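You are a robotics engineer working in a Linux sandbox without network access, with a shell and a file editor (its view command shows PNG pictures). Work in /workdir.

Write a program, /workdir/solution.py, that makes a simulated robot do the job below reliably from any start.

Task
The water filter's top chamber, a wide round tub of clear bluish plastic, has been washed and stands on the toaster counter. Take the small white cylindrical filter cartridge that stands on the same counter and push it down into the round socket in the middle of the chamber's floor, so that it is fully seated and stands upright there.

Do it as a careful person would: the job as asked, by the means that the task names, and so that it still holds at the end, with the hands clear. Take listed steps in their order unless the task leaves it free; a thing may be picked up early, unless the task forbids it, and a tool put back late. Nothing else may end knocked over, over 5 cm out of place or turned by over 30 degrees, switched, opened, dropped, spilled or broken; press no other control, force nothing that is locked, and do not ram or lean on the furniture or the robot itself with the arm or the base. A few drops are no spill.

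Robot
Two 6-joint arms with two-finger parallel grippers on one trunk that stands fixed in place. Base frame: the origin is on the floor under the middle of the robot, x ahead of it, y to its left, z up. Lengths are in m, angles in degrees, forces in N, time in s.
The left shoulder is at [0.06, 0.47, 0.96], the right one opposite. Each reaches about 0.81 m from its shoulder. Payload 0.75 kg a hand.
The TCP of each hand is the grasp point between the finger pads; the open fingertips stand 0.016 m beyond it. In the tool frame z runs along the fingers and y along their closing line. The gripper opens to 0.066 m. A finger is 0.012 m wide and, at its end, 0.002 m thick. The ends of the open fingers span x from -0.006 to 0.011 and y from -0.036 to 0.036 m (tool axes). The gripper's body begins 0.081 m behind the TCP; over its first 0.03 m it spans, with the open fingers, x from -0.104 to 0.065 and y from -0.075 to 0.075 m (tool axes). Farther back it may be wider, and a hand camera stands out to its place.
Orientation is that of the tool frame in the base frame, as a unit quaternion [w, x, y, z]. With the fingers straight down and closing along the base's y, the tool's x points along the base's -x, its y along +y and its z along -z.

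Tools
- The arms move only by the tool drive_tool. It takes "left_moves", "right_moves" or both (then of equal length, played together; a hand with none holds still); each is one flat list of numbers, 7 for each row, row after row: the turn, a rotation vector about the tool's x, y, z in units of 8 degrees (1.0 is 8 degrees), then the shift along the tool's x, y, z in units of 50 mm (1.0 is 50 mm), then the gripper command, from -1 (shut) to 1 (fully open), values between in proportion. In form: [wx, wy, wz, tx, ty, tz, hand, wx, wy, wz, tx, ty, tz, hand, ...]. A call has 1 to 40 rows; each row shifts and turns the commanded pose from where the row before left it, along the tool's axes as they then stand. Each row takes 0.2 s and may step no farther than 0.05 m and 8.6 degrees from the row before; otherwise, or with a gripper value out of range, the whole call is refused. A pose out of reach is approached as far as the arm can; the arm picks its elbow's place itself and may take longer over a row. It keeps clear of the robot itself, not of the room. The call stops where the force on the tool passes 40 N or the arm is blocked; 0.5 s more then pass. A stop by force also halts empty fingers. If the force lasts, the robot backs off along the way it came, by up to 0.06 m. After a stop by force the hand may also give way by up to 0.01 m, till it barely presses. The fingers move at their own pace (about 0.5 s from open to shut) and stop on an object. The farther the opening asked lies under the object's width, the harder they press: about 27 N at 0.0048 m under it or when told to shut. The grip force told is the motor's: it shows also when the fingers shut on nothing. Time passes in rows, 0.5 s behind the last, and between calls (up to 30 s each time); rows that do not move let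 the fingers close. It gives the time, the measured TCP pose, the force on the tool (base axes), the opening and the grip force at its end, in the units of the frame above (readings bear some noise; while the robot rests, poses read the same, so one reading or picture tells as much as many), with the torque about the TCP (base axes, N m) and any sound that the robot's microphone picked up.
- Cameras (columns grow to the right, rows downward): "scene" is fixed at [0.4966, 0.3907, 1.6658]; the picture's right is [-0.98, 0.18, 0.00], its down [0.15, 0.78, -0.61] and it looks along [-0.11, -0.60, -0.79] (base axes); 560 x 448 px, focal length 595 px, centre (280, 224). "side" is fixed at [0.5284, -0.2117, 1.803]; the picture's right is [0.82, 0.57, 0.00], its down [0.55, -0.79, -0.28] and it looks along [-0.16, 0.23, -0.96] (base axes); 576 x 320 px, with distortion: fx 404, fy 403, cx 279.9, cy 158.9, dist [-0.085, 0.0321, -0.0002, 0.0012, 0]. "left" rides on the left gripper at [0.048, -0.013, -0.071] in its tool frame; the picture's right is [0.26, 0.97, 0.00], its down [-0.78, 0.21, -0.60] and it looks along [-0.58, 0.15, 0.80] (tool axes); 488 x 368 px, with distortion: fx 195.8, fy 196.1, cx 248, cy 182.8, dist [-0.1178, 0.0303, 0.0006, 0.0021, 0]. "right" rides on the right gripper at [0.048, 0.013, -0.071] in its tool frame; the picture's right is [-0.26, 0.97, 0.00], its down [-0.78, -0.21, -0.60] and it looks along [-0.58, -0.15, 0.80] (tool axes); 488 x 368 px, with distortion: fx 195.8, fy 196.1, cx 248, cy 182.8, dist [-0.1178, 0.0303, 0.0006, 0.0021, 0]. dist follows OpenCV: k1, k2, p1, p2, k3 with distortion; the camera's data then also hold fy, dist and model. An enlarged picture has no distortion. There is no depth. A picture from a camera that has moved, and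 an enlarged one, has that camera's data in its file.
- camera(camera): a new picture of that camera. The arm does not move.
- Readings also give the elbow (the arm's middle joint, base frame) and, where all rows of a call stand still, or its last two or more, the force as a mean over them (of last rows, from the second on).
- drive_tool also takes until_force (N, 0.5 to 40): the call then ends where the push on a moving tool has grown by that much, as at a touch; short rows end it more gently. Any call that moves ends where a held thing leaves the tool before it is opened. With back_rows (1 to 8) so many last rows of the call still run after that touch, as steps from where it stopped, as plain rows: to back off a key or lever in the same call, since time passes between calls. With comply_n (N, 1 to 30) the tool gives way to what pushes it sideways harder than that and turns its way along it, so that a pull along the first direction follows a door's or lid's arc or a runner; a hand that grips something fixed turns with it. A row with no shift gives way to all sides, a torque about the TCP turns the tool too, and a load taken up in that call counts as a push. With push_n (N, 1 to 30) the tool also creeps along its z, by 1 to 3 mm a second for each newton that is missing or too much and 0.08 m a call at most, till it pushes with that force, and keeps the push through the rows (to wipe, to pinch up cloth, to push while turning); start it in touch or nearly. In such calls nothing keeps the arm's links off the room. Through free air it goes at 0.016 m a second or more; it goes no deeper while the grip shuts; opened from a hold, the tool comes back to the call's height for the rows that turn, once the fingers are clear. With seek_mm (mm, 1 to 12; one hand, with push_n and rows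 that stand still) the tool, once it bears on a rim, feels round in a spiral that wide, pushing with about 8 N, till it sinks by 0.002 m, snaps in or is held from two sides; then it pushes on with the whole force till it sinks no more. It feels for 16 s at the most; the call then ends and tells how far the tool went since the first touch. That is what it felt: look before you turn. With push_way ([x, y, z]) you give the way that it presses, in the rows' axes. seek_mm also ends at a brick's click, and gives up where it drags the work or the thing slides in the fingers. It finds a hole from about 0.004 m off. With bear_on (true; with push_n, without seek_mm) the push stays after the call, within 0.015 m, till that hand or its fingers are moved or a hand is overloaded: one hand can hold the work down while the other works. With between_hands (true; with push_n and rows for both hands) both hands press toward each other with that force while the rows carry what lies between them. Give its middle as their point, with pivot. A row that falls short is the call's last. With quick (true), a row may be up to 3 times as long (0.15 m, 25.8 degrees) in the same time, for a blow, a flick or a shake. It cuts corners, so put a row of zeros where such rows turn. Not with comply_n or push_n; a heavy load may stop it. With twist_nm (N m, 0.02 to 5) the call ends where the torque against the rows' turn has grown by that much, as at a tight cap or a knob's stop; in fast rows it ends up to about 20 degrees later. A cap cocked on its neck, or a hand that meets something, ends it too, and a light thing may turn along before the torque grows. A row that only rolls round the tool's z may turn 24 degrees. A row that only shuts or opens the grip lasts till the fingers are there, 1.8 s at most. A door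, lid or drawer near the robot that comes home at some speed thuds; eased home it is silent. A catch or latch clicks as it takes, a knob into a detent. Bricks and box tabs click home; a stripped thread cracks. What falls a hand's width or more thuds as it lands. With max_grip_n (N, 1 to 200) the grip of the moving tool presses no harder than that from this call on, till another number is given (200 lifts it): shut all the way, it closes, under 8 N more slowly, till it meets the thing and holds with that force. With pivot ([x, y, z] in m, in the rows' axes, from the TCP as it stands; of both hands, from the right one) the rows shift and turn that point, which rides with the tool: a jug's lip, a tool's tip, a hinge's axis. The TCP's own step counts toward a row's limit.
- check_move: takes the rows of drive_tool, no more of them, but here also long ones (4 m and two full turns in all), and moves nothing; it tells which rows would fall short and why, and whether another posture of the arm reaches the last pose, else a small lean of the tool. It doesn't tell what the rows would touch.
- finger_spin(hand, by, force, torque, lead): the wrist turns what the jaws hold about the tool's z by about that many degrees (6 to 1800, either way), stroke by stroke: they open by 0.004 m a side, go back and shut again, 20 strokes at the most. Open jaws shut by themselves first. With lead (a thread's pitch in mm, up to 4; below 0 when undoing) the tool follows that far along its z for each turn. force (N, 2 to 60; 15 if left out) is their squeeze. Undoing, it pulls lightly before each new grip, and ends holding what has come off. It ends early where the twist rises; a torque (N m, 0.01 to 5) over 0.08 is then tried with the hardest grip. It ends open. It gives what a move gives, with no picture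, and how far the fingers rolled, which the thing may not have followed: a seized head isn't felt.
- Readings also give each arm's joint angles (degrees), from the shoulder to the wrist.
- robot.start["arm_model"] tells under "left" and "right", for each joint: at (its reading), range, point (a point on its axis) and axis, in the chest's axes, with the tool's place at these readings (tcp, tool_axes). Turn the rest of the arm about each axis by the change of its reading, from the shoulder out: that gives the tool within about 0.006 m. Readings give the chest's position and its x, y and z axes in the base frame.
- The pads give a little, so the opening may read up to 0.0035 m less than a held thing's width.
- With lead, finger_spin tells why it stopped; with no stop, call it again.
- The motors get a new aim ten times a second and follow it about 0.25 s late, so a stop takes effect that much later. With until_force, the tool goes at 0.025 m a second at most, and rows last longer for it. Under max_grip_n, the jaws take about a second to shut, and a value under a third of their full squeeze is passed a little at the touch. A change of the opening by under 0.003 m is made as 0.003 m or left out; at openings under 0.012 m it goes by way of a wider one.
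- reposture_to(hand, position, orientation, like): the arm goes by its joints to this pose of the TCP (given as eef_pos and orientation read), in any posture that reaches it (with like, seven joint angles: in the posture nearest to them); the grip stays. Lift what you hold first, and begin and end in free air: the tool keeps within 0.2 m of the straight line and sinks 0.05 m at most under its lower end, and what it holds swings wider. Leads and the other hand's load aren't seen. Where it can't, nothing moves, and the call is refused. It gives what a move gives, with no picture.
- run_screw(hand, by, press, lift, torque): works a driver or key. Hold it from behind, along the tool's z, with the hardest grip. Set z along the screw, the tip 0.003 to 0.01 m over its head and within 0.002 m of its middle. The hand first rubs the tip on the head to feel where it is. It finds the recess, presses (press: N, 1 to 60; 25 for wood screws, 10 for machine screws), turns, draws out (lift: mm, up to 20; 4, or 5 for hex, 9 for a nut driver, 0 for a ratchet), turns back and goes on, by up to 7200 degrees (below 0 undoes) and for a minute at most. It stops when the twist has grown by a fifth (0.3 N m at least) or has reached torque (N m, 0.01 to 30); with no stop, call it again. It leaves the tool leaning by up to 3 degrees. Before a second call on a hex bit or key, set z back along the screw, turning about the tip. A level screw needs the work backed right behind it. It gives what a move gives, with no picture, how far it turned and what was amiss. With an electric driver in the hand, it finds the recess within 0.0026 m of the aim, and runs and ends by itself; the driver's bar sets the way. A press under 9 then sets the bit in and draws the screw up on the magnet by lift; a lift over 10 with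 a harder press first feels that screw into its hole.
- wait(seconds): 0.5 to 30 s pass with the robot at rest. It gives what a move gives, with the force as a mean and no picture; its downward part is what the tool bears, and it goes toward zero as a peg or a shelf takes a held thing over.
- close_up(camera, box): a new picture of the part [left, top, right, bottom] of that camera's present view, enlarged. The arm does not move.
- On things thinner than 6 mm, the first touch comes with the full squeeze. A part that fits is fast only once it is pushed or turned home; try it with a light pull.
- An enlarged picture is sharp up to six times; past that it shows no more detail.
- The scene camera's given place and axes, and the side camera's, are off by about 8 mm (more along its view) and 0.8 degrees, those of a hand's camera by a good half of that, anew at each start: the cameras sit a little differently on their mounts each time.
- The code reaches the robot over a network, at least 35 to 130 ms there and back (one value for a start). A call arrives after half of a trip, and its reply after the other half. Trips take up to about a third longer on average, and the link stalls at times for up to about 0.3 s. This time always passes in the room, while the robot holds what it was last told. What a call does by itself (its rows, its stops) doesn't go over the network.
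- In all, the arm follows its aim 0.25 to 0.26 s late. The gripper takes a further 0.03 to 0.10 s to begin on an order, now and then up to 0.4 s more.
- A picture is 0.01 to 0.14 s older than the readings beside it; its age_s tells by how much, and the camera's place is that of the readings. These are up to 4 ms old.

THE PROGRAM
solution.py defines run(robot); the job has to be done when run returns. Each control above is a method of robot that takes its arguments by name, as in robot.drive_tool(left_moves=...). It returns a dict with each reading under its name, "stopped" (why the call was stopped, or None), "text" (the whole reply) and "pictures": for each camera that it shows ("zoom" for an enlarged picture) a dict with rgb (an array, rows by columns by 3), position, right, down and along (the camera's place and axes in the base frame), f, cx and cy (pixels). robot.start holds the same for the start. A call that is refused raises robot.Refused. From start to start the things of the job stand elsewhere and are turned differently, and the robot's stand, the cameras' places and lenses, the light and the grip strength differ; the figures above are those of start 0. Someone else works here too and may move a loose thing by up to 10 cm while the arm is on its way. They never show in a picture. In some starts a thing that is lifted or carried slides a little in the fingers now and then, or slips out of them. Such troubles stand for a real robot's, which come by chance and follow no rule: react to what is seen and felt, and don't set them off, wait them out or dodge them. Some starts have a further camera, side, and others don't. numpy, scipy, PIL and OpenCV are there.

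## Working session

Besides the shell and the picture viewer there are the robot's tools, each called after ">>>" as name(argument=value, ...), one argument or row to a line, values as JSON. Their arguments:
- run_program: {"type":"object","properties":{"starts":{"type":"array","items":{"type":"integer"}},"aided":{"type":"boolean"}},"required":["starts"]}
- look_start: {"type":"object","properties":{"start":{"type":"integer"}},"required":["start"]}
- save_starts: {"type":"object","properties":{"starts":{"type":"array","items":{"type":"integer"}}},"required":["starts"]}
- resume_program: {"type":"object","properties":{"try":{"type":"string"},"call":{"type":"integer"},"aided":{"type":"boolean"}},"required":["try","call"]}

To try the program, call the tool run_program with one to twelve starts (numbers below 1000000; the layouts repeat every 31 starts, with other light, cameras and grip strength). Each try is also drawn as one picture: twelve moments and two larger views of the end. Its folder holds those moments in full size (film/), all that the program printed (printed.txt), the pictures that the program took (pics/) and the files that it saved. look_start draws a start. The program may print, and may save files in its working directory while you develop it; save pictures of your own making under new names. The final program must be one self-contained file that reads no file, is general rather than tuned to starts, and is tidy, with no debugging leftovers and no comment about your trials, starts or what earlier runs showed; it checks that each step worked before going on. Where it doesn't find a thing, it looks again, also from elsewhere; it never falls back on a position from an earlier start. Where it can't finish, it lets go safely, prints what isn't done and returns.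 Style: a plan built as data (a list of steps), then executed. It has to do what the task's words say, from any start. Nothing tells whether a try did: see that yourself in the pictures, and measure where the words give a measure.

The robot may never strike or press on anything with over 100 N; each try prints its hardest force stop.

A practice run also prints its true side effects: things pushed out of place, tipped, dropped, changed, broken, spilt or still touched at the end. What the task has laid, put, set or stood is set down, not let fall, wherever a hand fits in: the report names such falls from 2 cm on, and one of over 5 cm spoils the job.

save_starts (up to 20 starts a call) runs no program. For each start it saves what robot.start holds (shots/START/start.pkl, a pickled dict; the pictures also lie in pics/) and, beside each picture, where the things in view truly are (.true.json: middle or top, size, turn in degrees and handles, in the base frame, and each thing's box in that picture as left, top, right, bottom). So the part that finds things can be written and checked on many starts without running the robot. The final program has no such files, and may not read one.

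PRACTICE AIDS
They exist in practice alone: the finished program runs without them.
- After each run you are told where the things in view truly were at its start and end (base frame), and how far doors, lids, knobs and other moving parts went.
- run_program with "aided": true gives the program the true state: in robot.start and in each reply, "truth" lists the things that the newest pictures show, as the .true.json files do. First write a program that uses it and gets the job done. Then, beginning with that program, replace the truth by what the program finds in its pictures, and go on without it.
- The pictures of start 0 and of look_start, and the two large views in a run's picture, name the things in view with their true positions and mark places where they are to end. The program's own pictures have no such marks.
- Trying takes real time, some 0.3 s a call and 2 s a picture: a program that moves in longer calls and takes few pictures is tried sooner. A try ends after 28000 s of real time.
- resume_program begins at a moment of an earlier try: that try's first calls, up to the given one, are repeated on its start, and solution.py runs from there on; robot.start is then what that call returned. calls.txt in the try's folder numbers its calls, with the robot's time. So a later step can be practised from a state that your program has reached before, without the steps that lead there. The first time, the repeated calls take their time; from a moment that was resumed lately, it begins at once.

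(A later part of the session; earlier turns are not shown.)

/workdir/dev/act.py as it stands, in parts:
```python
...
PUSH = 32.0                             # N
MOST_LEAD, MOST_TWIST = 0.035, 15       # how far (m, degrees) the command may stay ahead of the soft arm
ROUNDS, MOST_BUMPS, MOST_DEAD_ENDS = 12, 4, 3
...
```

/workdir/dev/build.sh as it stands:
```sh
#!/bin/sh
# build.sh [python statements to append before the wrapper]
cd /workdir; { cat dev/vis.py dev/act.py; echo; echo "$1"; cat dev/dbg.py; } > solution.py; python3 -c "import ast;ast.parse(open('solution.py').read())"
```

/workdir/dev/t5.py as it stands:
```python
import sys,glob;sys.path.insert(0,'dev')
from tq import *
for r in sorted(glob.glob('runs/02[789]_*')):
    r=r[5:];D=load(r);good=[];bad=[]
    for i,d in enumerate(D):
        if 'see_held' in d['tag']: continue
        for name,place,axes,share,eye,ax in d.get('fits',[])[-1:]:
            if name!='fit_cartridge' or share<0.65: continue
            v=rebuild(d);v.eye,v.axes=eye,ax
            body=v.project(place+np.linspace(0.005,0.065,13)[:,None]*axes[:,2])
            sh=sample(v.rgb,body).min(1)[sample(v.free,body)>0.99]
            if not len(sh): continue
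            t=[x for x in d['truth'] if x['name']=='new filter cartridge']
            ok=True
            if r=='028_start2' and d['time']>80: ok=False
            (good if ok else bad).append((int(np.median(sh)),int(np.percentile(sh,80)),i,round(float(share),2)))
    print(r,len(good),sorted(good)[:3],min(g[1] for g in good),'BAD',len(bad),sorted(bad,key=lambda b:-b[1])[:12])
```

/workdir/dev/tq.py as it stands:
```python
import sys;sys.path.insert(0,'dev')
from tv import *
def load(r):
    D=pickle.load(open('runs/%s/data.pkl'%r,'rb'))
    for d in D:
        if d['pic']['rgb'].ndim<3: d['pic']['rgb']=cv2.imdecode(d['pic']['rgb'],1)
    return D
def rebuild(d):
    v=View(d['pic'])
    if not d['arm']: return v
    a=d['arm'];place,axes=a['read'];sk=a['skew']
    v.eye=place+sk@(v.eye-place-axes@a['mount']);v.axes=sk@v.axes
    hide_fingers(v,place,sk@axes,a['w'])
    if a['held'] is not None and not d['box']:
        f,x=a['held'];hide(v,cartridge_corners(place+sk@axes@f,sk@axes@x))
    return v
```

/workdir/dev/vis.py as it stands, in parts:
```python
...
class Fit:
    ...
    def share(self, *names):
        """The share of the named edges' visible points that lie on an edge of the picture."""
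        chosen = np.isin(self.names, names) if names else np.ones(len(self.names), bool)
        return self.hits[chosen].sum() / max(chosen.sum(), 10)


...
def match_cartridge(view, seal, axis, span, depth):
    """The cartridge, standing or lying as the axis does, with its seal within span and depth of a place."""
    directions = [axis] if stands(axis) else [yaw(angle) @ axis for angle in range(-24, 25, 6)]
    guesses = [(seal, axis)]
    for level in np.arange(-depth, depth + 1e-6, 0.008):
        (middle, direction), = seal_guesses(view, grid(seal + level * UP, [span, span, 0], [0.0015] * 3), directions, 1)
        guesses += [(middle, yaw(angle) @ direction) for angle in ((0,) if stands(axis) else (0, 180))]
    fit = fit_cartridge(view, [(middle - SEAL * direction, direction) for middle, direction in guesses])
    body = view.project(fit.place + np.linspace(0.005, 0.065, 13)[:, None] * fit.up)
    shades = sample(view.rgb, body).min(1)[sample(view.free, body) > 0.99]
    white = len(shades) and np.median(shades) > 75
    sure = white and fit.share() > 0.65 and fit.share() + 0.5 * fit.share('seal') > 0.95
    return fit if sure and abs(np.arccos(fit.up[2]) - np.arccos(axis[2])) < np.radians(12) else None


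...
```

View /workdir/m.png

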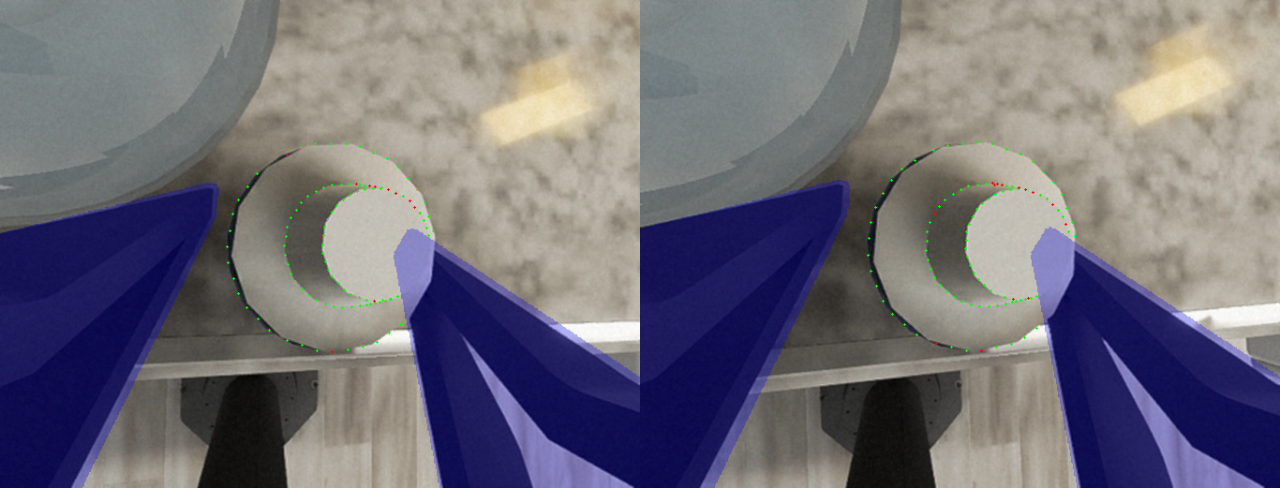

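```bash
cd /workdir; sed -i 's/print(r,len(good).*/print(r,sorted(bad,key=lambda b:-b[3])[:6])/; s/runs\/02\[789\]_\*/runs\/028_start2/' dev/t5.py; python3 dev/t5.py; python3 - <<'E'
s=open('dev/vis.py').read()
a="    sure = white and fit.share() > 0.65 and"
assert a in s
s=s.replace(a,"    sure = fit.share() > (0.65 if white else 0.8) and")
open('dev/vis.py','w').write(s)
s=open('dev/act.py').read()
s=s.replace("MOST_LEAD, MOST_TWIST = 0.035, 15 ","MOST_LEAD, MOST_TWIST = 0.045, 10 ")
open('dev/act.py','w').write(s)
E
dev/build.sh ""
```

```text
028_start2 [(45, 46, 320, 0.78), (42, 65, 49, 0.76), (47, 50, 819, 0.76), (86, 132, 820, 0.76), (37, 39, 1043, 0.76), (46, 117, 1112, 0.76)]
```

>>> run_program(
  starts=[69,71,72,73,74,75,76,77,78,79,80,81],
)

```text
start 69: the program ran to its end; ended at 112 s after 98 calls; force stops 0; side effects: none; picture: runs/030_start69/film.png
truly, at the start (base frame, m): new filter cartridge middle [0.569, -0.171, 0.947], turned 4.0 degrees; filter cartridge socket top [0.56, 0.01, 0.918], turned 180.0 degrees; filter top chamber middle [0.56, 0.01, 0.955], turned 180.0 degrees; microwave drink button middle [0.58, 0.325, 1.045], slid to -0.0 (shut 0.0, open 0.002); microwave three minute button middle [0.58, 0.325, 1.021], slid to -0.0 (shut 0.0, open 0.002); microwave potato button middle [0.58, 0.351, 1.045], slid to -0.0 (shut 0.0, open 0.002); microwave two minute button middle [0.58, 0.351, 1.021], slid to -0.0 (shut 0.0, open 0.002); microwave popcorn button middle [0.58, 0.377, 1.045], slid to -0.0 (shut 0.0, open 0.002); microwave one minute button middle [0.58, 0.377, 1.021], slid to -0.0 (shut 0.0, open 0.002)
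truly, at the end (base frame, m): new filter cartridge middle [0.562, 0.011, 0.955], turned 39.0 degrees; filter cartridge socket top [0.561, 0.01, 0.918], turned -180.0 degrees; microwave popcorn button middle [0.58, 0.377, 1.045], slid to -0.0 (shut 0.0, open 0.002); microwave potato button middle [0.58, 0.351, 1.045], slid to -0.0 (shut 0.0, open 0.002); microwave one minute button middle [0.58, 0.377, 1.021], slid to -0.0 (shut 0.0, open 0.002); microwave drink button middle [0.58, 0.325, 1.045], slid to -0.0 (shut 0.0, open 0.002); microwave two minute button middle [0.58, 0.351, 1.021], slid to -0.0 (shut 0.0, open 0.002); microwave three minute button middle [0.58, 0.325, 1.021], slid to -0.0 (shut 0.0, open 0.002); microwave door middle [0.592, 0.594, 0.995], turned to 0.0 degrees (shut 0.0, open 92.0); microwave door release button middle [0.58, 0.351, 0.895], slid to -0.0 (shut 0.0, open 0.002)
truly, parts that move: microwave drink button slides from 0 (shut) to 2 (open) mm: -0 at the start, -0 to -0 on the way, -0 at the end; microwave three minute button slides from 0 (shut) to 2 (open) mm: -0 at the start, -0 to -0 on the way, -0 at the end; microwave potato button slides from 0 (shut) to 2 (open) mm: -0 at the start, -0 to -0 on the way, -0 at the end; microwave two minute button slides from 0 (shut) to 2 (open) mm: -0 at the start, -0 to -0 on the way, -0 at the end; microwave popcorn button slides from 0 (shut) to 2 (open) mm: -0 at the start, -0 to -0 on the way, -0 at the end; microwave one minute button slides from 0 (shut) to 2 (open) mm: -0 at the start, -0 to -0 on the way, -0 at the end; microwave door turns from 0 (shut) to 92 (open) degrees: 0 at the start, 0 to 0 on the way, 0 at the end; microwave door release button slides from 0 (shut) to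 2 (open) mm: -0 at the start, -0 to -0 on the way, -0 at the end
Setback: the cartridge is not where it was seen.
Done: the cartridge is pressed home and stands upright in the socket.

start 71: the program ran to its end; ended at 140 s after 127 calls; force stops 0; side effects: none; picture: runs/030_start71/film.png
truly, at the start (base frame, m): new filter cartridge middle [0.588, -0.188, 0.947], turned 149.0 degrees; filter cartridge socket top [0.61, 0.01, 0.918], turned 180.0 degrees; microwave popcorn button middle [0.63, 0.377, 1.045], slid to -0.0 (shut 0.0, open 0.002); microwave one minute button middle [0.63, 0.377, 1.021], slid to -0.0 (shut 0.0, open 0.002); microwave potato button middle [0.63, 0.351, 1.045], slid to -0.0 (shut 0.0, open 0.002); microwave two minute button middle [0.63, 0.351, 1.021], slid to -0.0 (shut 0.0, open 0.002); microwave four minute button middle [0.63, 0.377, 0.998], slid to -0.0 (shut 0.0, open 0.002); microwave five minute button middle [0.63, 0.351, 0.998], slid to -0.0 (shut 0.0, open 0.002); microwave plus ten seconds button middle [0.63, 0.377, 0.974], slid to -0.0 (shut 0.0, open 0.002); microwave plus thirty seconds button middle [0.63, 0.351, 0.974], slid to -0.0 (shut 0.0, open 0.002); microwave door middle [0.642, 0.594, 0.995], turned to 0.0 degrees (shut 0.0, open 92.0); microwave stop button middle [0.63, 0.377, 0.946], slid to -0.0 (shut 0.0, open 0.002); microwave door release button middle [0.63, 0.351, 0.895], slid to -0.0 (shut 0.0, open 0.002); filter top chamber middle [0.61, 0.01, 0.955], turned 180.0 degrees
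truly, at the end (base frame, m): new filter cartridge middle [0.616, 0.006, 0.955], turned -174.0 degrees; filter cartridge socket top [0.614, 0.007, 0.918], turned -180.0 degrees; microwave drink button middle [0.63, 0.325, 1.045], slid to -0.0 (shut 0.0, open 0.002); microwave door middle [0.642, 0.594, 0.995], turned to 0.0 degrees (shut 0.0, open 92.0)
truly, parts that move: microwave popcorn button slides from 0 (shut) to 2 (open) mm: -0 at the start, -0 to -0 on the way, -0 at the end; microwave one minute button slides from 0 (shut) to 2 (open) mm: -0 at the start, -0 to -0 on the way, -0 at the end; microwave potato button slides from 0 (shut) to 2 (open) mm: -0 at the start, -0 to -0 on the way, -0 at the end; microwave two minute button slides from 0 (shut) to 2 (open) mm: -0 at the start, -0 to -0 on the way, -0 at the end; microwave four minute button slides from 0 (shut) to 2 (open) mm: -0 at the start, -0 to -0 on the way, -0 at the end; microwave five minute button slides from 0 (shut) to 2 (open) mm: -0 at the start, -0 to -0 on the way, -0 at the end; microwave plus ten seconds button slides from 0 (shut) to 2 (open) mm: -0 at the start, -0 to -0 on the way, -0 at the end; microwave plus thirty seconds button slides from 0 (shut) to 2 (open) mm: -0 at the start, -0 to -0 on the way, -0 at the end
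Done: the cartridge is pressed home and stands upright in the socket.

start 72: the program ran to its end; ended at 106 s after 102 calls; force stops 0; side effects: none; picture: runs/030_start72/film.png
truly, at the start (base frame, m): new filter cartridge middle [0.453, -0.135, 0.947], turned 58.0 degrees; filter cartridge socket top [0.56, 0.01, 0.918], turned 180.0 degrees; microwave popcorn button middle [0.58, 0.377, 1.045], slid to -0.0 (shut 0.0, open 0.002); microwave potato button middle [0.58, 0.351, 1.045], slid to -0.0 (shut 0.0, open 0.002); microwave one minute button middle [0.58, 0.377, 1.021], slid to -0.0 (shut 0.0, open 0.002); microwave two minute button middle [0.58, 0.351, 1.021], slid to -0.0 (shut 0.0, open 0.002); microwave drink button middle [0.58, 0.325, 1.045], slid to -0.0 (shut 0.0, open 0.002); microwave four minute button middle [0.58, 0.377, 0.998], slid to -0.0 (shut 0.0, open 0.002); microwave three minute button middle [0.58, 0.325, 1.021], slid to -0.0 (shut 0.0, open 0.002); microwave five minute button middle [0.58, 0.351, 0.998], slid to -0.0 (shut 0.0, open 0.002); microwave plus ten seconds button middle [0.58, 0.377, 0.974], slid to -0.0 (shut 0.0, open 0.002); microwave six minute button middle [0.58, 0.325, 0.998], slid to -0.0 (shut 0.0, open 0.002); microwave plus thirty seconds button middle [0.58, 0.351, 0.974], slid to -0.0 (shut 0.0, open 0.002); microwave door middle [0.592, 0.594, 0.995], turned to 0.0 degrees (shut 0.0, open 92.0); microwave stop button middle [0.58, 0.377, 0.946], slid to -0.0 (shut 0.0, open 0.002); microwave plus sixty seconds button middle [0.58, 0.325, 0.974], slid to -0.0 (shut 0.0, open 0.002)
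truly, at the end (base frame, m): new filter cartridge middle [0.566, 0.015, 0.955], turned 95.0 degrees; filter cartridge socket top [0.565, 0.015, 0.918], turned -180.0 degrees; microwave popcorn button middle [0.58, 0.377, 1.045], slid to -0.0 (shut 0.0, open 0.002); microwave potato button middle [0.58, 0.351, 1.045], slid to -0.0 (shut 0.0, open 0.002); microwave one minute button middle [0.58, 0.377, 1.021], slid to -0.0 (shut 0.0, open 0.002); microwave two minute button middle [0.58, 0.351, 1.021], slid to -0.0 (shut 0.0, open 0.002); microwave drink button middle [0.58, 0.325, 1.045], slid to -0.0 (shut 0.0, open 0.002); microwave four minute button middle [0.58, 0.377, 0.998], slid to -0.0 (shut 0.0, open 0.002); microwave three minute button middle [0.58, 0.325, 1.021], slid to -0.0 (shut 0.0, open 0.002); microwave five minute button middle [0.58, 0.351, 0.998], slid to -0.0 (shut 0.0, open 0.002); microwave plus ten seconds button middle [0.58, 0.377, 0.974], slid to -0.0 (shut 0.0, open 0.002); microwave six minute button middle [0.58, 0.325, 0.998], slid to -0.0 (shut 0.0, open 0.002); microwave plus thirty seconds button middle [0.58, 0.351, 0.974], slid to -0.0 (shut 0.0, open 0.002); microwave door middle [0.592, 0.594, 0.995], turned to 0.0 degrees (shut 0.0, open 92.0); microwave stop button middle [0.58, 0.377, 0.946], slid to -0.0 (shut 0.0, open 0.002); microwave plus sixty seconds button middle [0.58, 0.325, 0.974], slid to -0.0 (shut 0.0, open 0.002)
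truly, parts that move: microwave popcorn button slides from 0 (shut) to 2 (open) mm: -0 at the start, -0 to -0 on the way, -0 at the end; microwave potato button slides from 0 (shut) to 2 (open) mm: -0 at the start, -0 to -0 on the way, -0 at the end; microwave one minute button slides from 0 (shut) to 2 (open) mm: -0 at the start, -0 to -0 on the way, -0 at the end; microwave two minute button slides from 0 (shut) to 2 (open) mm: -0 at the start, -0 to -0 on the way, -0 at the end; microwave drink button slides from 0 (shut) to 2 (open) mm: -0 at the start, -0 to -0 on the way, -0 at the end; microwave four minute button slides from 0 (shut) to 2 (open) mm: -0 at the start, -0 to -0 on the way, -0 at the end; microwave three minute button slides from 0 (shut) to 2 (open) mm: -0 at the start, -0 to -0 on the way, -0 at the end; microwave five minute button slides from 0 (shut) to 2 (open) mm: -0 at the start, -0 to -0 on the way, -0 at the end
Setback: the right arm was stopped: stopped in row 9 (right hand): the held thing left the tool; the commanded pose is now the measured one.
Done: the cartridge is pressed home and stands upright in the socket.

start 73: the program ran to its end; ended at 136 s after 123 calls; force stops 0; side effects: none; picture: runs/030_start73/film.png
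truly, at the start (base frame, m): new filter cartridge middle [0.555, -0.151, 0.947], turned 78.0 degrees; filter cartridge socket top [0.61, 0.01, 0.918], turned 180.0 degrees; filter top chamber middle [0.61, 0.01, 0.955], turned 180.0 degrees; microwave drink button middle [0.63, 0.325, 1.045], slid to -0.0 (shut 0.0, open 0.002); microwave three minute button middle [0.63, 0.325, 1.021], slid to -0.0 (shut 0.0, open 0.002)
truly, at the end (base frame, m): new filter cartridge middle [0.611, 0.008, 0.955], turned 92.0 degrees; filter cartridge socket top [0.61, 0.009, 0.918], turned 179.0 degrees; microwave popcorn button middle [0.63, 0.377, 1.045], slid to -0.0 (shut 0.0, open 0.002); microwave potato button middle [0.63, 0.351, 1.045], slid to -0.0 (shut 0.0, open 0.002); microwave one minute button middle [0.63, 0.377, 1.021], slid to -0.0 (shut 0.0, open 0.002); microwave drink button middle [0.63, 0.325, 1.045], slid to -0.0 (shut 0.0, open 0.002); microwave two minute button middle [0.63, 0.351, 1.021], slid to -0.0 (shut 0.0, open 0.002); microwave four minute button middle [0.63, 0.377, 0.998], slid to -0.0 (shut 0.0, open 0.002); microwave three minute button middle [0.63, 0.325, 1.021], slid to -0.0 (shut 0.0, open 0.002); microwave five minute button middle [0.63, 0.351, 0.998], slid to -0.0 (shut 0.0, open 0.002); microwave plus ten seconds button middle [0.63, 0.377, 0.974], slid to -0.0 (shut 0.0, open 0.002); microwave six minute button middle [0.63, 0.325, 0.998], slid to -0.0 (shut 0.0, open 0.002); microwave plus thirty seconds button middle [0.63, 0.351, 0.974], slid to -0.0 (shut 0.0, open 0.002); microwave plus sixty seconds button middle [0.63, 0.325, 0.974], slid to -0.0 (shut 0.0, open 0.002); microwave door middle [0.642, 0.594, 0.995],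 turned to 0.0 degrees (shut 0.0, open 92.0); microwave start button middle [0.63, 0.325, 0.946], slid to -0.0 (shut 0.0, open 0.002)
truly, parts that move: microwave drink button slides from 0 (shut) to 2 (open) mm: -0 at the start, -0 to -0 on the way, -0 at the end; microwave three minute button slides from 0 (shut) to 2 (open) mm: -0 at the start, -0 to -0 on the way, -0 at the end; microwave popcorn button slides from 0 (shut) to 2 (open) mm: -0 at the start, -0 to -0 on the way, -0 at the end; microwave potato button slides from 0 (shut) to 2 (open) mm: -0 at the start, -0 to -0 on the way, -0 at the end; microwave one minute button slides from 0 (shut) to 2 (open) mm: -0 at the start, -0 to -0 on the way, -0 at the end; microwave two minute button slides from 0 (shut) to 2 (open) mm: -0 at the start, -0 to -0 on the way, -0 at the end; microwave four minute button slides from 0 (shut) to 2 (open) mm: -0 at the start, -0 to -0 on the way, -0 at the end; microwave five minute button slides from 0 (shut) to 2 (open) mm: -0 at the start, -0 to -0 on the way, -0 at the end
Done: the cartridge is pressed home and stands upright in the socket.

start 74: the program ran to its end; ended at 91 s after 89 calls; force stops 0; side effects: none; picture: runs/030_start74/film.png
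truly, at the start (base frame, m): new filter cartridge middle [0.648, -0.183, 0.947], turned -159.0 degrees; filter cartridge socket top [0.56, 0.01, 0.918], turned 180.0 degrees; filter top chamber middle [0.56, 0.01, 0.955], turned 180.0 degrees; microwave drink button middle [0.58, 0.325, 1.045], slid to -0.0 (shut 0.0, open 0.002); microwave three minute button middle [0.58, 0.325, 1.021], slid to -0.0 (shut 0.0, open 0.002); microwave six minute button middle [0.58, 0.325, 0.998], slid to -0.0 (shut 0.0, open 0.002); microwave potato button middle [0.58, 0.351, 1.045], slid to -0.0 (shut 0.0, open 0.002); microwave plus sixty seconds button middle [0.58, 0.325, 0.974], slid to -0.0 (shut 0.0, open 0.002); microwave two minute button middle [0.58, 0.351, 1.021], slid to -0.0 (shut 0.0, open 0.002); microwave five minute button middle [0.58, 0.351, 0.998], slid to -0.0 (shut 0.0, open 0.002); microwave start button middle [0.58, 0.325, 0.946], slid to -0.0 (shut 0.0, open 0.002); microwave popcorn button middle [0.58, 0.377, 1.045], slid to -0.0 (shut 0.0, open 0.002); microwave plus thirty seconds button middle [0.58, 0.351, 0.974], slid to -0.0 (shut 0.0, open 0.002); microwave one minute button middle [0.58, 0.377, 1.021], slid to -0.0 (shut 0.0, open 0.002); microwave four minute button middle [0.58, 0.377, 0.998], slid to -0.0 (shut 0.0, open 0.002)
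truly, at the end (base frame, m): new filter cartridge middle [0.56, 0.01, 0.955], turned -130.0 degrees; filter cartridge socket top [0.559, 0.008, 0.918], turned -179.0 degrees; microwave popcorn button middle [0.58, 0.377, 1.045], slid to -0.0 (shut 0.0, open 0.002); microwave potato button middle [0.58, 0.351, 1.045], slid to -0.0 (shut 0.0, open 0.002); microwave one minute button middle [0.58, 0.377, 1.021], slid to -0.0 (shut 0.0, open 0.002); microwave two minute button middle [0.58, 0.351, 1.021], slid to -0.0 (shut 0.0, open 0.002); microwave drink button middle [0.58, 0.325, 1.045], slid to -0.0 (shut 0.0, open 0.002); microwave four minute button middle [0.58, 0.377, 0.998], slid to -0.0 (shut 0.0, open 0.002); microwave three minute button middle [0.58, 0.325, 1.021], slid to -0.0 (shut 0.0, open 0.002); microwave five minute button middle [0.58, 0.351, 0.998], slid to -0.0 (shut 0.0, open 0.002); microwave plus ten seconds button middle [0.58, 0.377, 0.974], slid to -0.0 (shut 0.0, open 0.002); microwave six minute button middle [0.58, 0.325, 0.998], slid to -0.0 (shut 0.0, open 0.002); microwave plus thirty seconds button middle [0.58, 0.351, 0.974], slid to -0.0 (shut 0.0, open 0.002); microwave plus sixty seconds button middle [0.58, 0.325, 0.974], slid to -0.0 (shut 0.0, open 0.002); microwave stop button middle [0.58, 0.377, 0.946], slid to -0.0 (shut 0.0, open 0.002); microwave door middle [0.592, 0.594, 0.995], turned to 0.0 degrees (shut 0.0, open 92.0)
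truly, parts that move: microwave drink button slides from 0 (shut) to 2 (open) mm: -0 at the start, -0 to -0 on the way, -0 at the end; microwave three minute button slides from 0 (shut) to 2 (open) mm: -0 at the start, -0 to -0 on the way, -0 at the end; microwave six minute button slides from 0 (shut) to 2 (open) mm: -0 at the start, -0 to -0 on the way, -0 at the end; microwave potato button slides from 0 (shut) to 2 (open) mm: -0 at the start, -0 to -0 on the way, -0 at the end; microwave plus sixty seconds button slides from 0 (shut) to 2 (open) mm: -0 at the start, -0 to -0 on the way, -0 at the end; microwave two minute button slides from 0 (shut) to 2 (open) mm: -0 at the start, -0 to -0 on the way, -0 at the end; microwave five minute button slides from 0 (shut) to 2 (open) mm: -0 at the start, -0 to -0 on the way, -0 at the end; microwave start button slides from 0 (shut) to 2 (open) mm: -0 at the start, -0 to -0 on the way, -0 at the end
Done: the cartridge is pressed home and stands upright in the socket.

start 75: the program ran to its end; ended at 89 s after 78 calls; force stops 0; side effects: none; picture: runs/030_start75/film.png
truly, at the start (base frame, m): new filter cartridge middle [0.641, -0.192, 0.947], turned 25.0 degrees; filter cartridge socket top [0.51, -0.04, 0.918], turned 180.0 degrees; microwave door middle [0.542, 0.544, 0.995], turned to 0.0 degrees (shut 0.0, open 92.0); microwave drink button middle [0.53, 0.275, 1.045], slid to -0.0 (shut 0.0, open 0.002); microwave three minute button middle [0.53, 0.275, 1.021], slid to -0.0 (shut 0.0, open 0.002); filter top chamber middle [0.51, -0.04, 0.955], turned 180.0 degrees; microwave door release button middle [0.53, 0.301, 0.895], slid to -0.0 (shut 0.0, open 0.002)
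truly, at the end (base frame, m): new filter cartridge middle [0.51, -0.041, 0.955], turned 35.0 degrees; filter cartridge socket top [0.511, -0.04, 0.918], turned -180.0 degrees; microwave door middle [0.542, 0.544, 0.995], turned to 0.0 degrees (shut 0.0, open 92.0); microwave drink button middle [0.53, 0.275, 1.045], slid to -0.0 (shut 0.0, open 0.002); microwave three minute button middle [0.53, 0.275, 1.021], slid to -0.0 (shut 0.0, open 0.002); microwave door release button middle [0.53, 0.301, 0.895], slid to -0.0 (shut 0.0, open 0.002)
truly, parts that move: microwave door turns from 0 (shut) to 92 (open) degrees: 0 at the start, 0 to 0 on the way, 0 at the end; microwave drink button slides from 0 (shut) to 2 (open) mm: -0 at the start, -0 to -0 on the way, -0 at the end; microwave three minute button slides from 0 (shut) to 2 (open) mm: -0 at the start, -0 to -0 on the way, -0 at the end; microwave door release button slides from 0 (shut) to 2 (open) mm: -0 at the start, -0 to -0 on the way, -0 at the end; toaster cancel button slides from 0 (shut) to 2 (open) mm: -0 at the start, -0 to -0 on the way, -0 at the end; toaster shade dial turns from 0 (shut) to 200 (open) degrees: 100 at the start, 100 to 100 on the way, 100 at the end; cutlery drawer slides from 0 (shut) to 417 (open) mm: 0 at the start, 0 to 0 on the way, 0 at the end; microwave plus thirty seconds button slides from 0 (shut) to 2 (open) mm: -0 at the start, -0 to -0 on the way, -0 at the end
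Done: the cartridge is pressed home and stands upright in the socket.

start 76: the program ran to its end; ended at 210 s after 174 calls; force stops 0; side effects: none; picture: runs/030_start76/film.png
truly, at the start (base frame, m): new filter cartridge middle [0.569, -0.126, 0.947], turned -97.0 degrees; filter cartridge socket top [0.61, 0.16, 0.918], turned 180.0 degrees; filter top chamber middle [0.61, 0.16, 0.955], turned 180.0 degrees
truly, at the end (base frame, m): new filter cartridge middle [0.61, 0.16, 0.955], turned -108.0 degrees; filter cartridge socket top [0.611, 0.16, 0.918], turned 180.0 degrees
truly, parts that move: toaster cancel button slides from 0 (shut) to 2 (open) mm: -0 at the start, -0 to -0 on the way, -0 at the end; microwave plus sixty seconds button slides from 0 (shut) to 2 (open) mm: -0 at the start, -0 to -0 on the way, -0 at the end; microwave plus thirty seconds button slides from 0 (shut) to 2 (open) mm: -0 at the start, -0 to -0 on the way, -0 at the end; microwave plus ten seconds button slides from 0 (shut) to 2 (open) mm: -0 at the start, -0 to -0 on the way, -0 at the end; microwave start button slides from 0 (shut) to 2 (open) mm: -0 at the start, -0 to -0 on the way, -0 at the end; microwave stop button slides from 0 (shut) to 2 (open) mm: -0 at the start, -0 to -0 on the way, -0 at the end; microwave door release button slides from 0 (shut) to 2 (open) mm: -0 at the start, -0 to -0 on the way, -0 at the end; microwave drink button slides from 0 (shut) to 2 (open) mm: -0 at the start, -0 to -0 on the way, -0 at the end
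Setback: the cartridge is not seen in the fingers.
Done: the cartridge is pressed home and stands upright in the socket.

start 77: the program ran to its end; ended at 97 s after 85 calls; force stops 0; side effects: none; picture: runs/030_start77/film.png
truly, at the start (base frame, m): new filter cartridge middle [0.498, -0.314, 0.947], turned -52.0 degrees; filter cartridge socket top [0.51, -0.04, 0.918], turned 180.0 degrees; microwave door middle [0.542, 0.544, 0.995], turned to 0.0 degrees (shut 0.0, open 92.0); microwave popcorn button middle [0.53, 0.327, 1.045], slid to -0.0 (shut 0.0, open 0.002); microwave potato button middle [0.53, 0.301, 1.045], slid to -0.0 (shut 0.0, open 0.002); microwave two minute button middle [0.53, 0.301, 1.021], slid to -0.0 (shut 0.0, open 0.002); microwave drink button middle [0.53, 0.275, 1.045], slid to -0.0 (shut 0.0, open 0.002); microwave five minute button middle [0.53, 0.301, 0.998], slid to -0.0 (shut 0.0, open 0.002); microwave three minute button middle [0.53, 0.275, 1.021], slid to -0.0 (shut 0.0, open 0.002); microwave six minute button middle [0.53, 0.275, 0.998], slid to -0.0 (shut 0.0, open 0.002); microwave plus sixty seconds button middle [0.53, 0.275, 0.974], slid to -0.0 (shut 0.0, open 0.002); microwave door release button middle [0.53, 0.301, 0.895], slid to -0.0 (shut 0.0, open 0.002); microwave middle [0.713, 0.506, 0.99], turned -90.0 degrees; filter top chamber middle [0.51, -0.04, 0.955], turned 180.0 degrees; toaster shade dial middle [0.647, 0.152, 0.96], turned to 100.0 degrees (shut 0.0, open 200.0)
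truly, at the end (base frame, m): new filter cartridge middle [0.512, -0.038, 0.955], turned -14.0 degrees; filter cartridge socket top [0.512, -0.038, 0.918], turned -180.0 degrees; microwave door middle [0.542, 0.544, 0.995], turned to 0.0 degrees (shut 0.0, open 92.0); microwave popcorn button middle [0.53, 0.327, 1.045], slid to -0.0 (shut 0.0, open 0.002); microwave potato button middle [0.53, 0.301, 1.045], slid to -0.0 (shut 0.0, open 0.002); microwave two minute button middle [0.53, 0.301, 1.021], slid to -0.0 (shut 0.0, open 0.002); microwave drink button middle [0.53, 0.275, 1.045], slid to -0.0 (shut 0.0, open 0.002); microwave five minute button middle [0.53, 0.301, 0.998], slid to -0.0 (shut 0.0, open 0.002); microwave three minute button middle [0.53, 0.275, 1.021], slid to -0.0 (shut 0.0, open 0.002); microwave six minute button middle [0.53, 0.275, 0.998], slid to -0.0 (shut 0.0, open 0.002); microwave plus sixty seconds button middle [0.53, 0.275, 0.974], slid to -0.0 (shut 0.0, open 0.002); microwave door release button middle [0.53, 0.301, 0.895], slid to -0.0 (shut 0.0, open 0.002); microwave middle [0.713, 0.506, 0.99], turned -90.0 degrees; toaster shade dial middle [0.647, 0.152, 0.96], turned to 100.0 degrees (shut 0.0, open 200.0)
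truly, parts that move: microwave door turns from 0 (shut) to 92 (open) degrees: 0 at the start, 0 to 0 on the way, 0 at the end; microwave popcorn button slides from 0 (shut) to 2 (open) mm: -0 at the start, -0 to -0 on the way, -0 at the end; microwave potato button slides from 0 (shut) to 2 (open) mm: -0 at the start, -0 to -0 on the way, -0 at the end; microwave two minute button slides from 0 (shut) to 2 (open) mm: -0 at the start, -0 to -0 on the way, -0 at the end; microwave drink button slides from 0 (shut) to 2 (open) mm: -0 at the start, -0 to -0 on the way, -0 at the end; microwave five minute button slides from 0 (shut) to 2 (open) mm: -0 at the start, -0 to -0 on the way, -0 at the end; microwave three minute button slides from 0 (shut) to 2 (open) mm: -0 at the start, -0 to -0 on the way, -0 at the end; microwave six minute button slides from 0 (shut) to 2 (open) mm: -0 at the start, -0 to -0 on the way, -0 at the end
Done: the cartridge is pressed home and stands upright in the socket.

start 78: the program ran to its end; ended at 86 s after 77 calls; force stops 0; side effects: none; picture: runs/030_start78/film.png
truly, at the start (base frame, m): new filter cartridge middle [0.651, -0.176, 0.947], turned -15.0 degrees; filter cartridge socket top [0.56, 0.01, 0.918], turned 180.0 degrees; microwave popcorn button middle [0.58, 0.377, 1.045], slid to -0.0 (shut 0.0, open 0.002); microwave potato button middle [0.58, 0.351, 1.045], slid to -0.0 (shut 0.0, open 0.002); microwave one minute button middle [0.58, 0.377, 1.021], slid to -0.0 (shut 0.0, open 0.002); microwave two minute button middle [0.58, 0.351, 1.021], slid to -0.0 (shut 0.0, open 0.002); microwave drink button middle [0.58, 0.325, 1.045], slid to -0.0 (shut 0.0, open 0.002); microwave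 four minute button middle [0.58, 0.377, 0.998], slid to -0.0 (shut 0.0, open 0.002); microwave three minute button middle [0.58, 0.325, 1.021], slid to -0.0 (shut 0.0, open 0.002); microwave five minute button middle [0.58, 0.351, 0.998], slid to -0.0 (shut 0.0, open 0.002); microwave plus ten seconds button middle [0.58, 0.377, 0.974], slid to -0.0 (shut 0.0, open 0.002); microwave six minute button middle [0.58, 0.325, 0.998], slid to -0.0 (shut 0.0, open 0.002); microwave plus thirty seconds button middle [0.58, 0.351, 0.974], slid to -0.0 (shut 0.0, open 0.002); microwave door middle [0.592, 0.594, 0.995], turned to 0.0 degrees (shut 0.0, open 92.0); microwave stop button middle [0.58, 0.377, 0.946], slid to -0.0 (shut 0.0, open 0.002); microwave plus sixty seconds button middle [0.58, 0.325, 0.974], slid to -0.0 (shut 0.0, open 0.002)
truly, at the end (base frame, m): new filter cartridge middle [0.565, 0.013, 0.955], turned 9.0 degrees; filter cartridge socket top [0.563, 0.013, 0.918], turned 180.0 degrees; microwave popcorn button middle [0.58, 0.377, 1.045], slid to -0.0 (shut 0.0, open 0.002); microwave potato button middle [0.58, 0.351, 1.045], slid to -0.0 (shut 0.0, open 0.002); microwave one minute button middle [0.58, 0.377, 1.021], slid to -0.0 (shut 0.0, open 0.002); microwave two minute button middle [0.58, 0.351, 1.021], slid to -0.0 (shut 0.0, open 0.002); microwave drink button middle [0.58, 0.325, 1.045], slid to -0.0 (shut 0.0, open 0.002); microwave four minute button middle [0.58, 0.377, 0.998], slid to -0.0 (shut 0.0, open 0.002); microwave three minute button middle [0.58, 0.325, 1.021], slid to -0.0 (shut 0.0, open 0.002); microwave five minute button middle [0.58, 0.351, 0.998], slid to -0.0 (shut 0.0, open 0.002); microwave plus ten seconds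 button middle [0.58, 0.377, 0.974], slid to -0.0 (shut 0.0, open 0.002); microwave six minute button middle [0.58, 0.325, 0.998], slid to -0.0 (shut 0.0, open 0.002); microwave plus thirty seconds button middle [0.58, 0.351, 0.974], slid to -0.0 (shut 0.0, open 0.002); microwave door middle [0.592, 0.594, 0.995], turned to 0.0 degrees (shut 0.0, open 92.0); microwave stop button middle [0.58, 0.377, 0.946], slid to -0.0 (shut 0.0, open 0.002); microwave plus sixty seconds button middle [0.58, 0.325, 0.974], slid to -0.0 (shut 0.0, open 0.002)
truly, parts that move: microwave popcorn button slides from 0 (shut) to 2 (open) mm: -0 at the start, -0 to -0 on the way, -0 at the end; microwave potato button slides from 0 (shut) to 2 (open) mm: -0 at the start, -0 to -0 on the way, -0 at the end; microwave one minute button slides from 0 (shut) to 2 (open) mm: -0 at the start, -0 to -0 on the way, -0 at the end; microwave two minute button slides from 0 (shut) to 2 (open) mm: -0 at the start, -0 to -0 on the way, -0 at the end; microwave drink button slides from 0 (shut) to 2 (open) mm: -0 at the start, -0 to -0 on the way, -0 at the end; microwave four minute button slides from 0 (shut) to 2 (open) mm: -0 at the start, -0 to -0 on the way, -0 at the end; microwave three minute button slides from 0 (shut) to 2 (open) mm: -0 at the start, -0 to -0 on the way, -0 at the end; microwave five minute button slides from 0 (shut) to 2 (open) mm: -0 at the start, -0 to -0 on the way, -0 at the end
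Done: the cartridge is pressed home and stands upright in the socket.

start 79: the program ran to its end; ended at 82 s after 78 calls; force stops 0; side effects: none; picture: runs/030_start79/film.png
truly, at the start (base frame, m): new filter cartridge middle [0.596, -0.225, 0.947], turned 165.0 degrees; filter cartridge socket top [0.56, 0.01, 0.918], turned 180.0 degrees; microwave popcorn button middle [0.58, 0.377, 1.045], slid to -0.0 (shut 0.0, open 0.002); microwave potato button middle [0.58, 0.351, 1.045], slid to -0.0 (shut 0.0, open 0.002); microwave one minute button middle [0.58, 0.377, 1.021], slid to -0.0 (shut 0.0, open 0.002); microwave two minute button middle [0.58, 0.351, 1.021], slid to -0.0 (shut 0.0, open 0.002); microwave drink button middle [0.58, 0.325, 1.045], slid to -0.0 (shut 0.0, open 0.002); microwave four minute button middle [0.58, 0.377, 0.998], slid to -0.0 (shut 0.0, open 0.002); microwave three minute button middle [0.58, 0.325, 1.021], slid to -0.0 (shut 0.0, open 0.002); microwave plus ten seconds button middle [0.58, 0.377, 0.974], slid to -0.0 (shut 0.0, open 0.002); microwave six minute button middle [0.58, 0.325, 0.998], slid to -0.0 (shut 0.0, open 0.002); microwave door middle [0.592, 0.594, 0.995], turned to 0.0 degrees (shut 0.0, open 92.0); microwave stop button middle [0.58, 0.377, 0.946], slid to -0.0 (shut 0.0, open 0.002); microwave door release button middle [0.58, 0.351, 0.895], slid to -0.0 (shut 0.0, open 0.002)
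truly, at the end (base frame, m): new filter cartridge middle [0.562, 0.012, 0.955], turned -158.0 degrees; filter cartridge socket top [0.56, 0.01, 0.918], turned 180.0 degrees; microwave popcorn button middle [0.58, 0.377, 1.045], slid to -0.0 (shut 0.0, open 0.002); microwave potato button middle [0.58, 0.351, 1.045], slid to -0.0 (shut 0.0, open 0.002); microwave one minute button middle [0.58, 0.377, 1.021], slid to -0.0 (shut 0.0, open 0.002); microwave two minute button middle [0.58, 0.351, 1.021], slid to -0.0 (shut 0.0, open 0.002); microwave drink button middle [0.58, 0.325, 1.045], slid to -0.0 (shut 0.0, open 0.002); microwave four minute button middle [0.58, 0.377, 0.998], slid to -0.0 (shut 0.0, open 0.002); microwave three minute button middle [0.58, 0.325, 1.021], slid to -0.0 (shut 0.0, open 0.002); microwave plus ten seconds button middle [0.58, 0.377, 0.974], slid to -0.0 (shut 0.0, open 0.002); microwave six minute button middle [0.58, 0.325, 0.998], slid to -0.0 (shut 0.0, open 0.002); microwave door middle [0.592, 0.594, 0.995], turned to 0.0 degrees (shut 0.0, open 92.0); microwave stop button middle [0.58, 0.377, 0.946], slid to -0.0 (shut 0.0, open 0.002); microwave door release button middle [0.58, 0.351, 0.895], slid to -0.0 (shut 0.0, open 0.002)
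truly, parts that move: microwave popcorn button slides from 0 (shut) to 2 (open) mm: -0 at the start, -0 to -0 on the way, -0 at the end; microwave potato button slides from 0 (shut) to 2 (open) mm: -0 at the start, -0 to -0 on the way, -0 at the end; microwave one minute button slides from 0 (shut) to 2 (open) mm: -0 at the start, -0 to -0 on the way, -0 at the end; microwave two minute button slides from 0 (shut) to 2 (open) mm: -0 at the start, -0 to -0 on the way, -0 at the end; microwave drink button slides from 0 (shut) to 2 (open) mm: -0 at the start, -0 to -0 on the way, -0 at the end; microwave four minute button slides from 0 (shut) to 2 (open) mm: -0 at the start, -0 to -0 on the way, -0 at the end; microwave three minute button slides from 0 (shut) to 2 (open) mm: -0 at the start, -0 to -0 on the way, -0 at the end; microwave plus ten seconds button slides from 0 (shut) to 2 (open) mm: -0 at the start, -0 to -0 on the way, -0 at the end
Done: the cartridge is pressed home and stands upright in the socket.

start 80: the program ran to its end; ended at 211 s after 129 calls; force stops 0; side effects: none; picture: runs/030_start80/film.png
truly, at the start (base frame, m): new filter cartridge middle [0.503, -0.107, 0.947], turned 158.0 degrees; filter cartridge socket top [0.56, 0.06, 0.918], turned 180.0 degrees; filter top chamber middle [0.56, 0.06, 0.955], turned 180.0 degrees; microwave drink button middle [0.58, 0.375, 1.045], slid to -0.0 (shut 0.0, open 0.002); microwave three minute button middle [0.58, 0.375, 1.021], slid to -0.0 (shut 0.0, open 0.002); microwave six minute button middle [0.58, 0.375, 0.998], slid to -0.0 (shut 0.0, open 0.002); microwave plus sixty seconds button middle [0.58, 0.375, 0.974], slid to -0.0 (shut 0.0, open 0.002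); microwave start button middle [0.58, 0.375, 0.946], slid to -0.0 (shut 0.0, open 0.002)
truly, at the end (base frame, m): new filter cartridge middle [0.503, -0.107, 0.947], turned 158.0 degrees; filter cartridge socket top [0.56, 0.06, 0.918], turned 180.0 degrees; microwave drink button middle [0.58, 0.375, 1.045], slid to -0.0 (shut 0.0, open 0.002); microwave three minute button middle [0.58, 0.375, 1.021], slid to -0.0 (shut 0.0, open 0.002); microwave five minute button middle [0.58, 0.401, 0.998], slid to -0.0 (shut 0.0, open 0.002); microwave six minute button middle [0.58, 0.375, 0.998], slid to -0.0 (shut 0.0, open 0.002); microwave plus ten seconds button middle [0.58, 0.427, 0.974], slid to -0.0 (shut 0.0, open 0.002); microwave plus thirty seconds button middle [0.58, 0.401, 0.974], slid to -0.0 (shut 0.0, open 0.002); microwave plus sixty seconds button middle [0.58, 0.375, 0.974], slid to -0.0 (shut 0.0, open 0.002); microwave stop button middle [0.58, 0.427, 0.946], slid to -0.0 (shut 0.0, open 0.002); microwave start button middle [0.58, 0.375, 0.946], slid to -0.0 (shut 0.0, open 0.002); microwave door release button middle [0.58, 0.401, 0.895], slid to -0.0 (shut 0.0, open 0.002); microwave door middle [0.592, 0.644, 0.995], turned to 0.0 degrees (shut 0.0, open 92.0)
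truly, parts that move: microwave drink button slides from 0 (shut) to 2 (open) mm: -0 at the start, -0 to -0 on the way, -0 at the end; microwave three minute button slides from 0 (shut) to 2 (open) mm: -0 at the start, -0 to -0 on the way, -0 at the end; microwave six minute button slides from 0 (shut) to 2 (open) mm: -0 at the start, -0 to -0 on the way, -0 at the end; microwave plus sixty seconds button slides from 0 (shut) to 2 (open) mm: -0 at the start, -0 to -0 on the way, -0 at the end; microwave start button slides from 0 (shut) to 2 (open) mm: -0 at the start, -0 to -0 on the way, -0 at the end; microwave door release button slides from 0 (shut) to 2 (open) mm: -0 at the start, -0 to -0 on the way, -0 at the end; microwave door turns from 0 (shut) to 92 (open) degrees: 0 at the start, 0 to 0 on the way, 0 at the end; toaster cancel button slides from 0 (shut) to 2 (open) mm: -0 at the start, -0 to -0 on the way, -0 at the end
Setback: the cartridge cannot be taken as planned.
Setback: the cartridge cannot be taken as planned.
Setback: the cartridge cannot be taken as planned.
Setback: the cartridge cannot be taken as planned.
Setback: the cartridge cannot be taken as planned.
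Setback: the cartridge cannot be taken as planned.
Setback: the cartridge cannot be taken as planned.
Setback: the cartridge cannot be taken as planned.
Setback: the cartridge cannot be taken as planned.
Setback: the cartridge cannot be taken as planned.
Setback: the cartridge cannot be taken as planned.
Setback: the cartridge cannot be taken as planned.
Not done: the cartridge is not seated in the socket.

start 81: the program ran to its end; ended at 141 s after 126 calls; force stops 0; side effects: none; picture: runs/030_start81/film.png
truly, at the start (base frame, m): new filter cartridge middle [0.545, -0.174, 0.947], turned 137.0 degrees; filter cartridge socket top [0.61, 0.01, 0.918], turned 180.0 degrees; filter top chamber middle [0.61, 0.01, 0.955], turned 180.0 degrees
truly, at the end (base frame, m): new filter cartridge middle [0.612, 0.007, 0.955], turned 160.0 degrees; filter cartridge socket top [0.611, 0.008, 0.918], turned 180.0 degrees; microwave drink button middle [0.63, 0.325, 1.045], slid to -0.0 (shut 0.0, open 0.002); microwave door middle [0.642, 0.594, 0.995], turned to 0.0 degrees (shut 0.0, open 92.0)
truly, parts that move: microwave plus sixty seconds button slides from 0 (shut) to 2 (open) mm: -0 at the start, -0 to -0 on the way, -0 at the end; microwave door turns from 0 (shut) to 92 (open) degrees: 0 at the start, 0 to 0 on the way, 0 at the end; microwave start button slides from 0 (shut) to 2 (open) mm: -0 at the start, -0 to -0 on the way, -0 at the end; microwave door release button slides from 0 (shut) to 2 (open) mm: -0 at the start, -0 to -0 on the way, -0 at the end; toaster cancel button slides from 0 (shut) to 2 (open) mm: -0 at the start, -0 to -0 on the way, -0 at the end; toaster shade dial turns from 0 (shut) to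 200 (open) degrees: 100 at the start, 100 to 100 on the way, 100 at the end; microwave six minute button slides from 0 (shut) to 2 (open) mm: -0 at the start, -0 to -0 on the way, -0 at the end; microwave plus thirty seconds button slides from 0 (shut) to 2 (open) mm: -0 at the start, -0 to -0 on the way, -0 at the end
Done: the cartridge is pressed home and stands upright in the socket.
```

```bash
cd /workdir; f() { sed 's/ q \[[^]]*\]//; s/TRUE.*//; s/ F \[[^]]*\]//; s/  */ /g' | cut -c1-150; }; head -24 runs/030_start80/log.txt | grep -v '^  drive' | f; echo ---69; grep -B4 'SETBACK' runs/030_start69/log.txt | f; echo ---76; grep -B5 -A3 'SETBACK' runs/030_start76/log.txt | f
```

```text
room [565.1 49.3 910. ] [510. -87. 910.]
 fingers [ 7.6 2.2 -1.5] 1.00
see_tub [548.9 75.6 918.4] [0.1 2.3] #5 ri0.98 ba0.90 fl0.95 so0.94 bo1.00 all0.96 
== done sight_tub t 15.6 right
see_cart [488. -92.9 925.1] [-1.9 -0.8] [0.1 2.3] #6 fo1.00 se0.88 sh0.13 ne0.79 kn0.88 si1.00 all0.82 
== done survey t 18.5
 fingers [-3.8 -0.2 -9.6] 1.00
see_tub [545.6 31.1 921.8] [-3.3 3.8] #8 ri1.00 ba0.83 fl0.95 so0.81 bo0.94 all0.92 
== done sight_tub t 33.6 left
!! SETBACK /pick the cartridge cannot be taken as planned
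room [545.6 31.1 921.8] [509.7 -87.4 910. ]
see_tub [547.7 76.5 919. ] [0.1 2.3] #11 ri0.98 ba0.77 fl0.88 so0.97 bo1.00 all0.93 
== done sight_tub t 42.3 right
---69
 drive r n7 t23.7 [ 502.8 -156.9 1049.5] [ 37.2 -26.6 35.9] D485 L4/0 w66.0 
see_cart [ 559.5 -160.3 917.1] [0.4 0.1] [-0.3 3.4] #8 fo1.00 se0.96 sh0.39 ne0.79 kn0.90 si0.91 all0.84 
 drive r n4 t25.7 [ 532.4 -161.2 1012.3] [ 34.7 -25.4 36.6] D488 L4/1 w66.0 
see_cart False False [-0.2 3. ] #18 fo0.10 se0.50 ne0.39 kn0.50 si0.21 all0.33 
!! SETBACK /pick the cartridge is not where it was seen
---76
 drive l n2 t89.5 [511.9 53.6 952.7] [48.6 30.1 25. ] D568 L11/1 w40.8 
 drive l n2 t90.5 [513.9 52.9 957.8] [48.6 30.2 25.5] D570 L20/2 w40.8 
held h31.7 [0.9 0.1 0.8] lean 39.9 roll -0.4 #30 se0.80 sh1.00 ne0.88 kn0.94 si0.60 all0.95 n94 
== done lift t 90.5 left 0.022
 drive l n10 t93.2 [ 518.5 50.3 1064.9] [52.1 31.4 34.8] D580 L26/3 w42.3 
!! SETBACK /lift/see_held the cartridge is not seen in the fingers
held h31.7 [0.9 0.1 0.8] lean 39.9 roll -0.4 #32 se0.31 sh0.31 ne0.30 kn0.88 si0.58 all0.55 n110 
 drive l n11 t102.3 [520.1 50.9 981.9] [13.1 9.3 39.6] D532 L19/2 w42.0 
held h49.8 [4.9 0.5 2.6] lean 28.2 roll -0.3 #33 se1.00 sh0.81 ne0.77 kn0.95 si1.00 all0.89 n113 
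```

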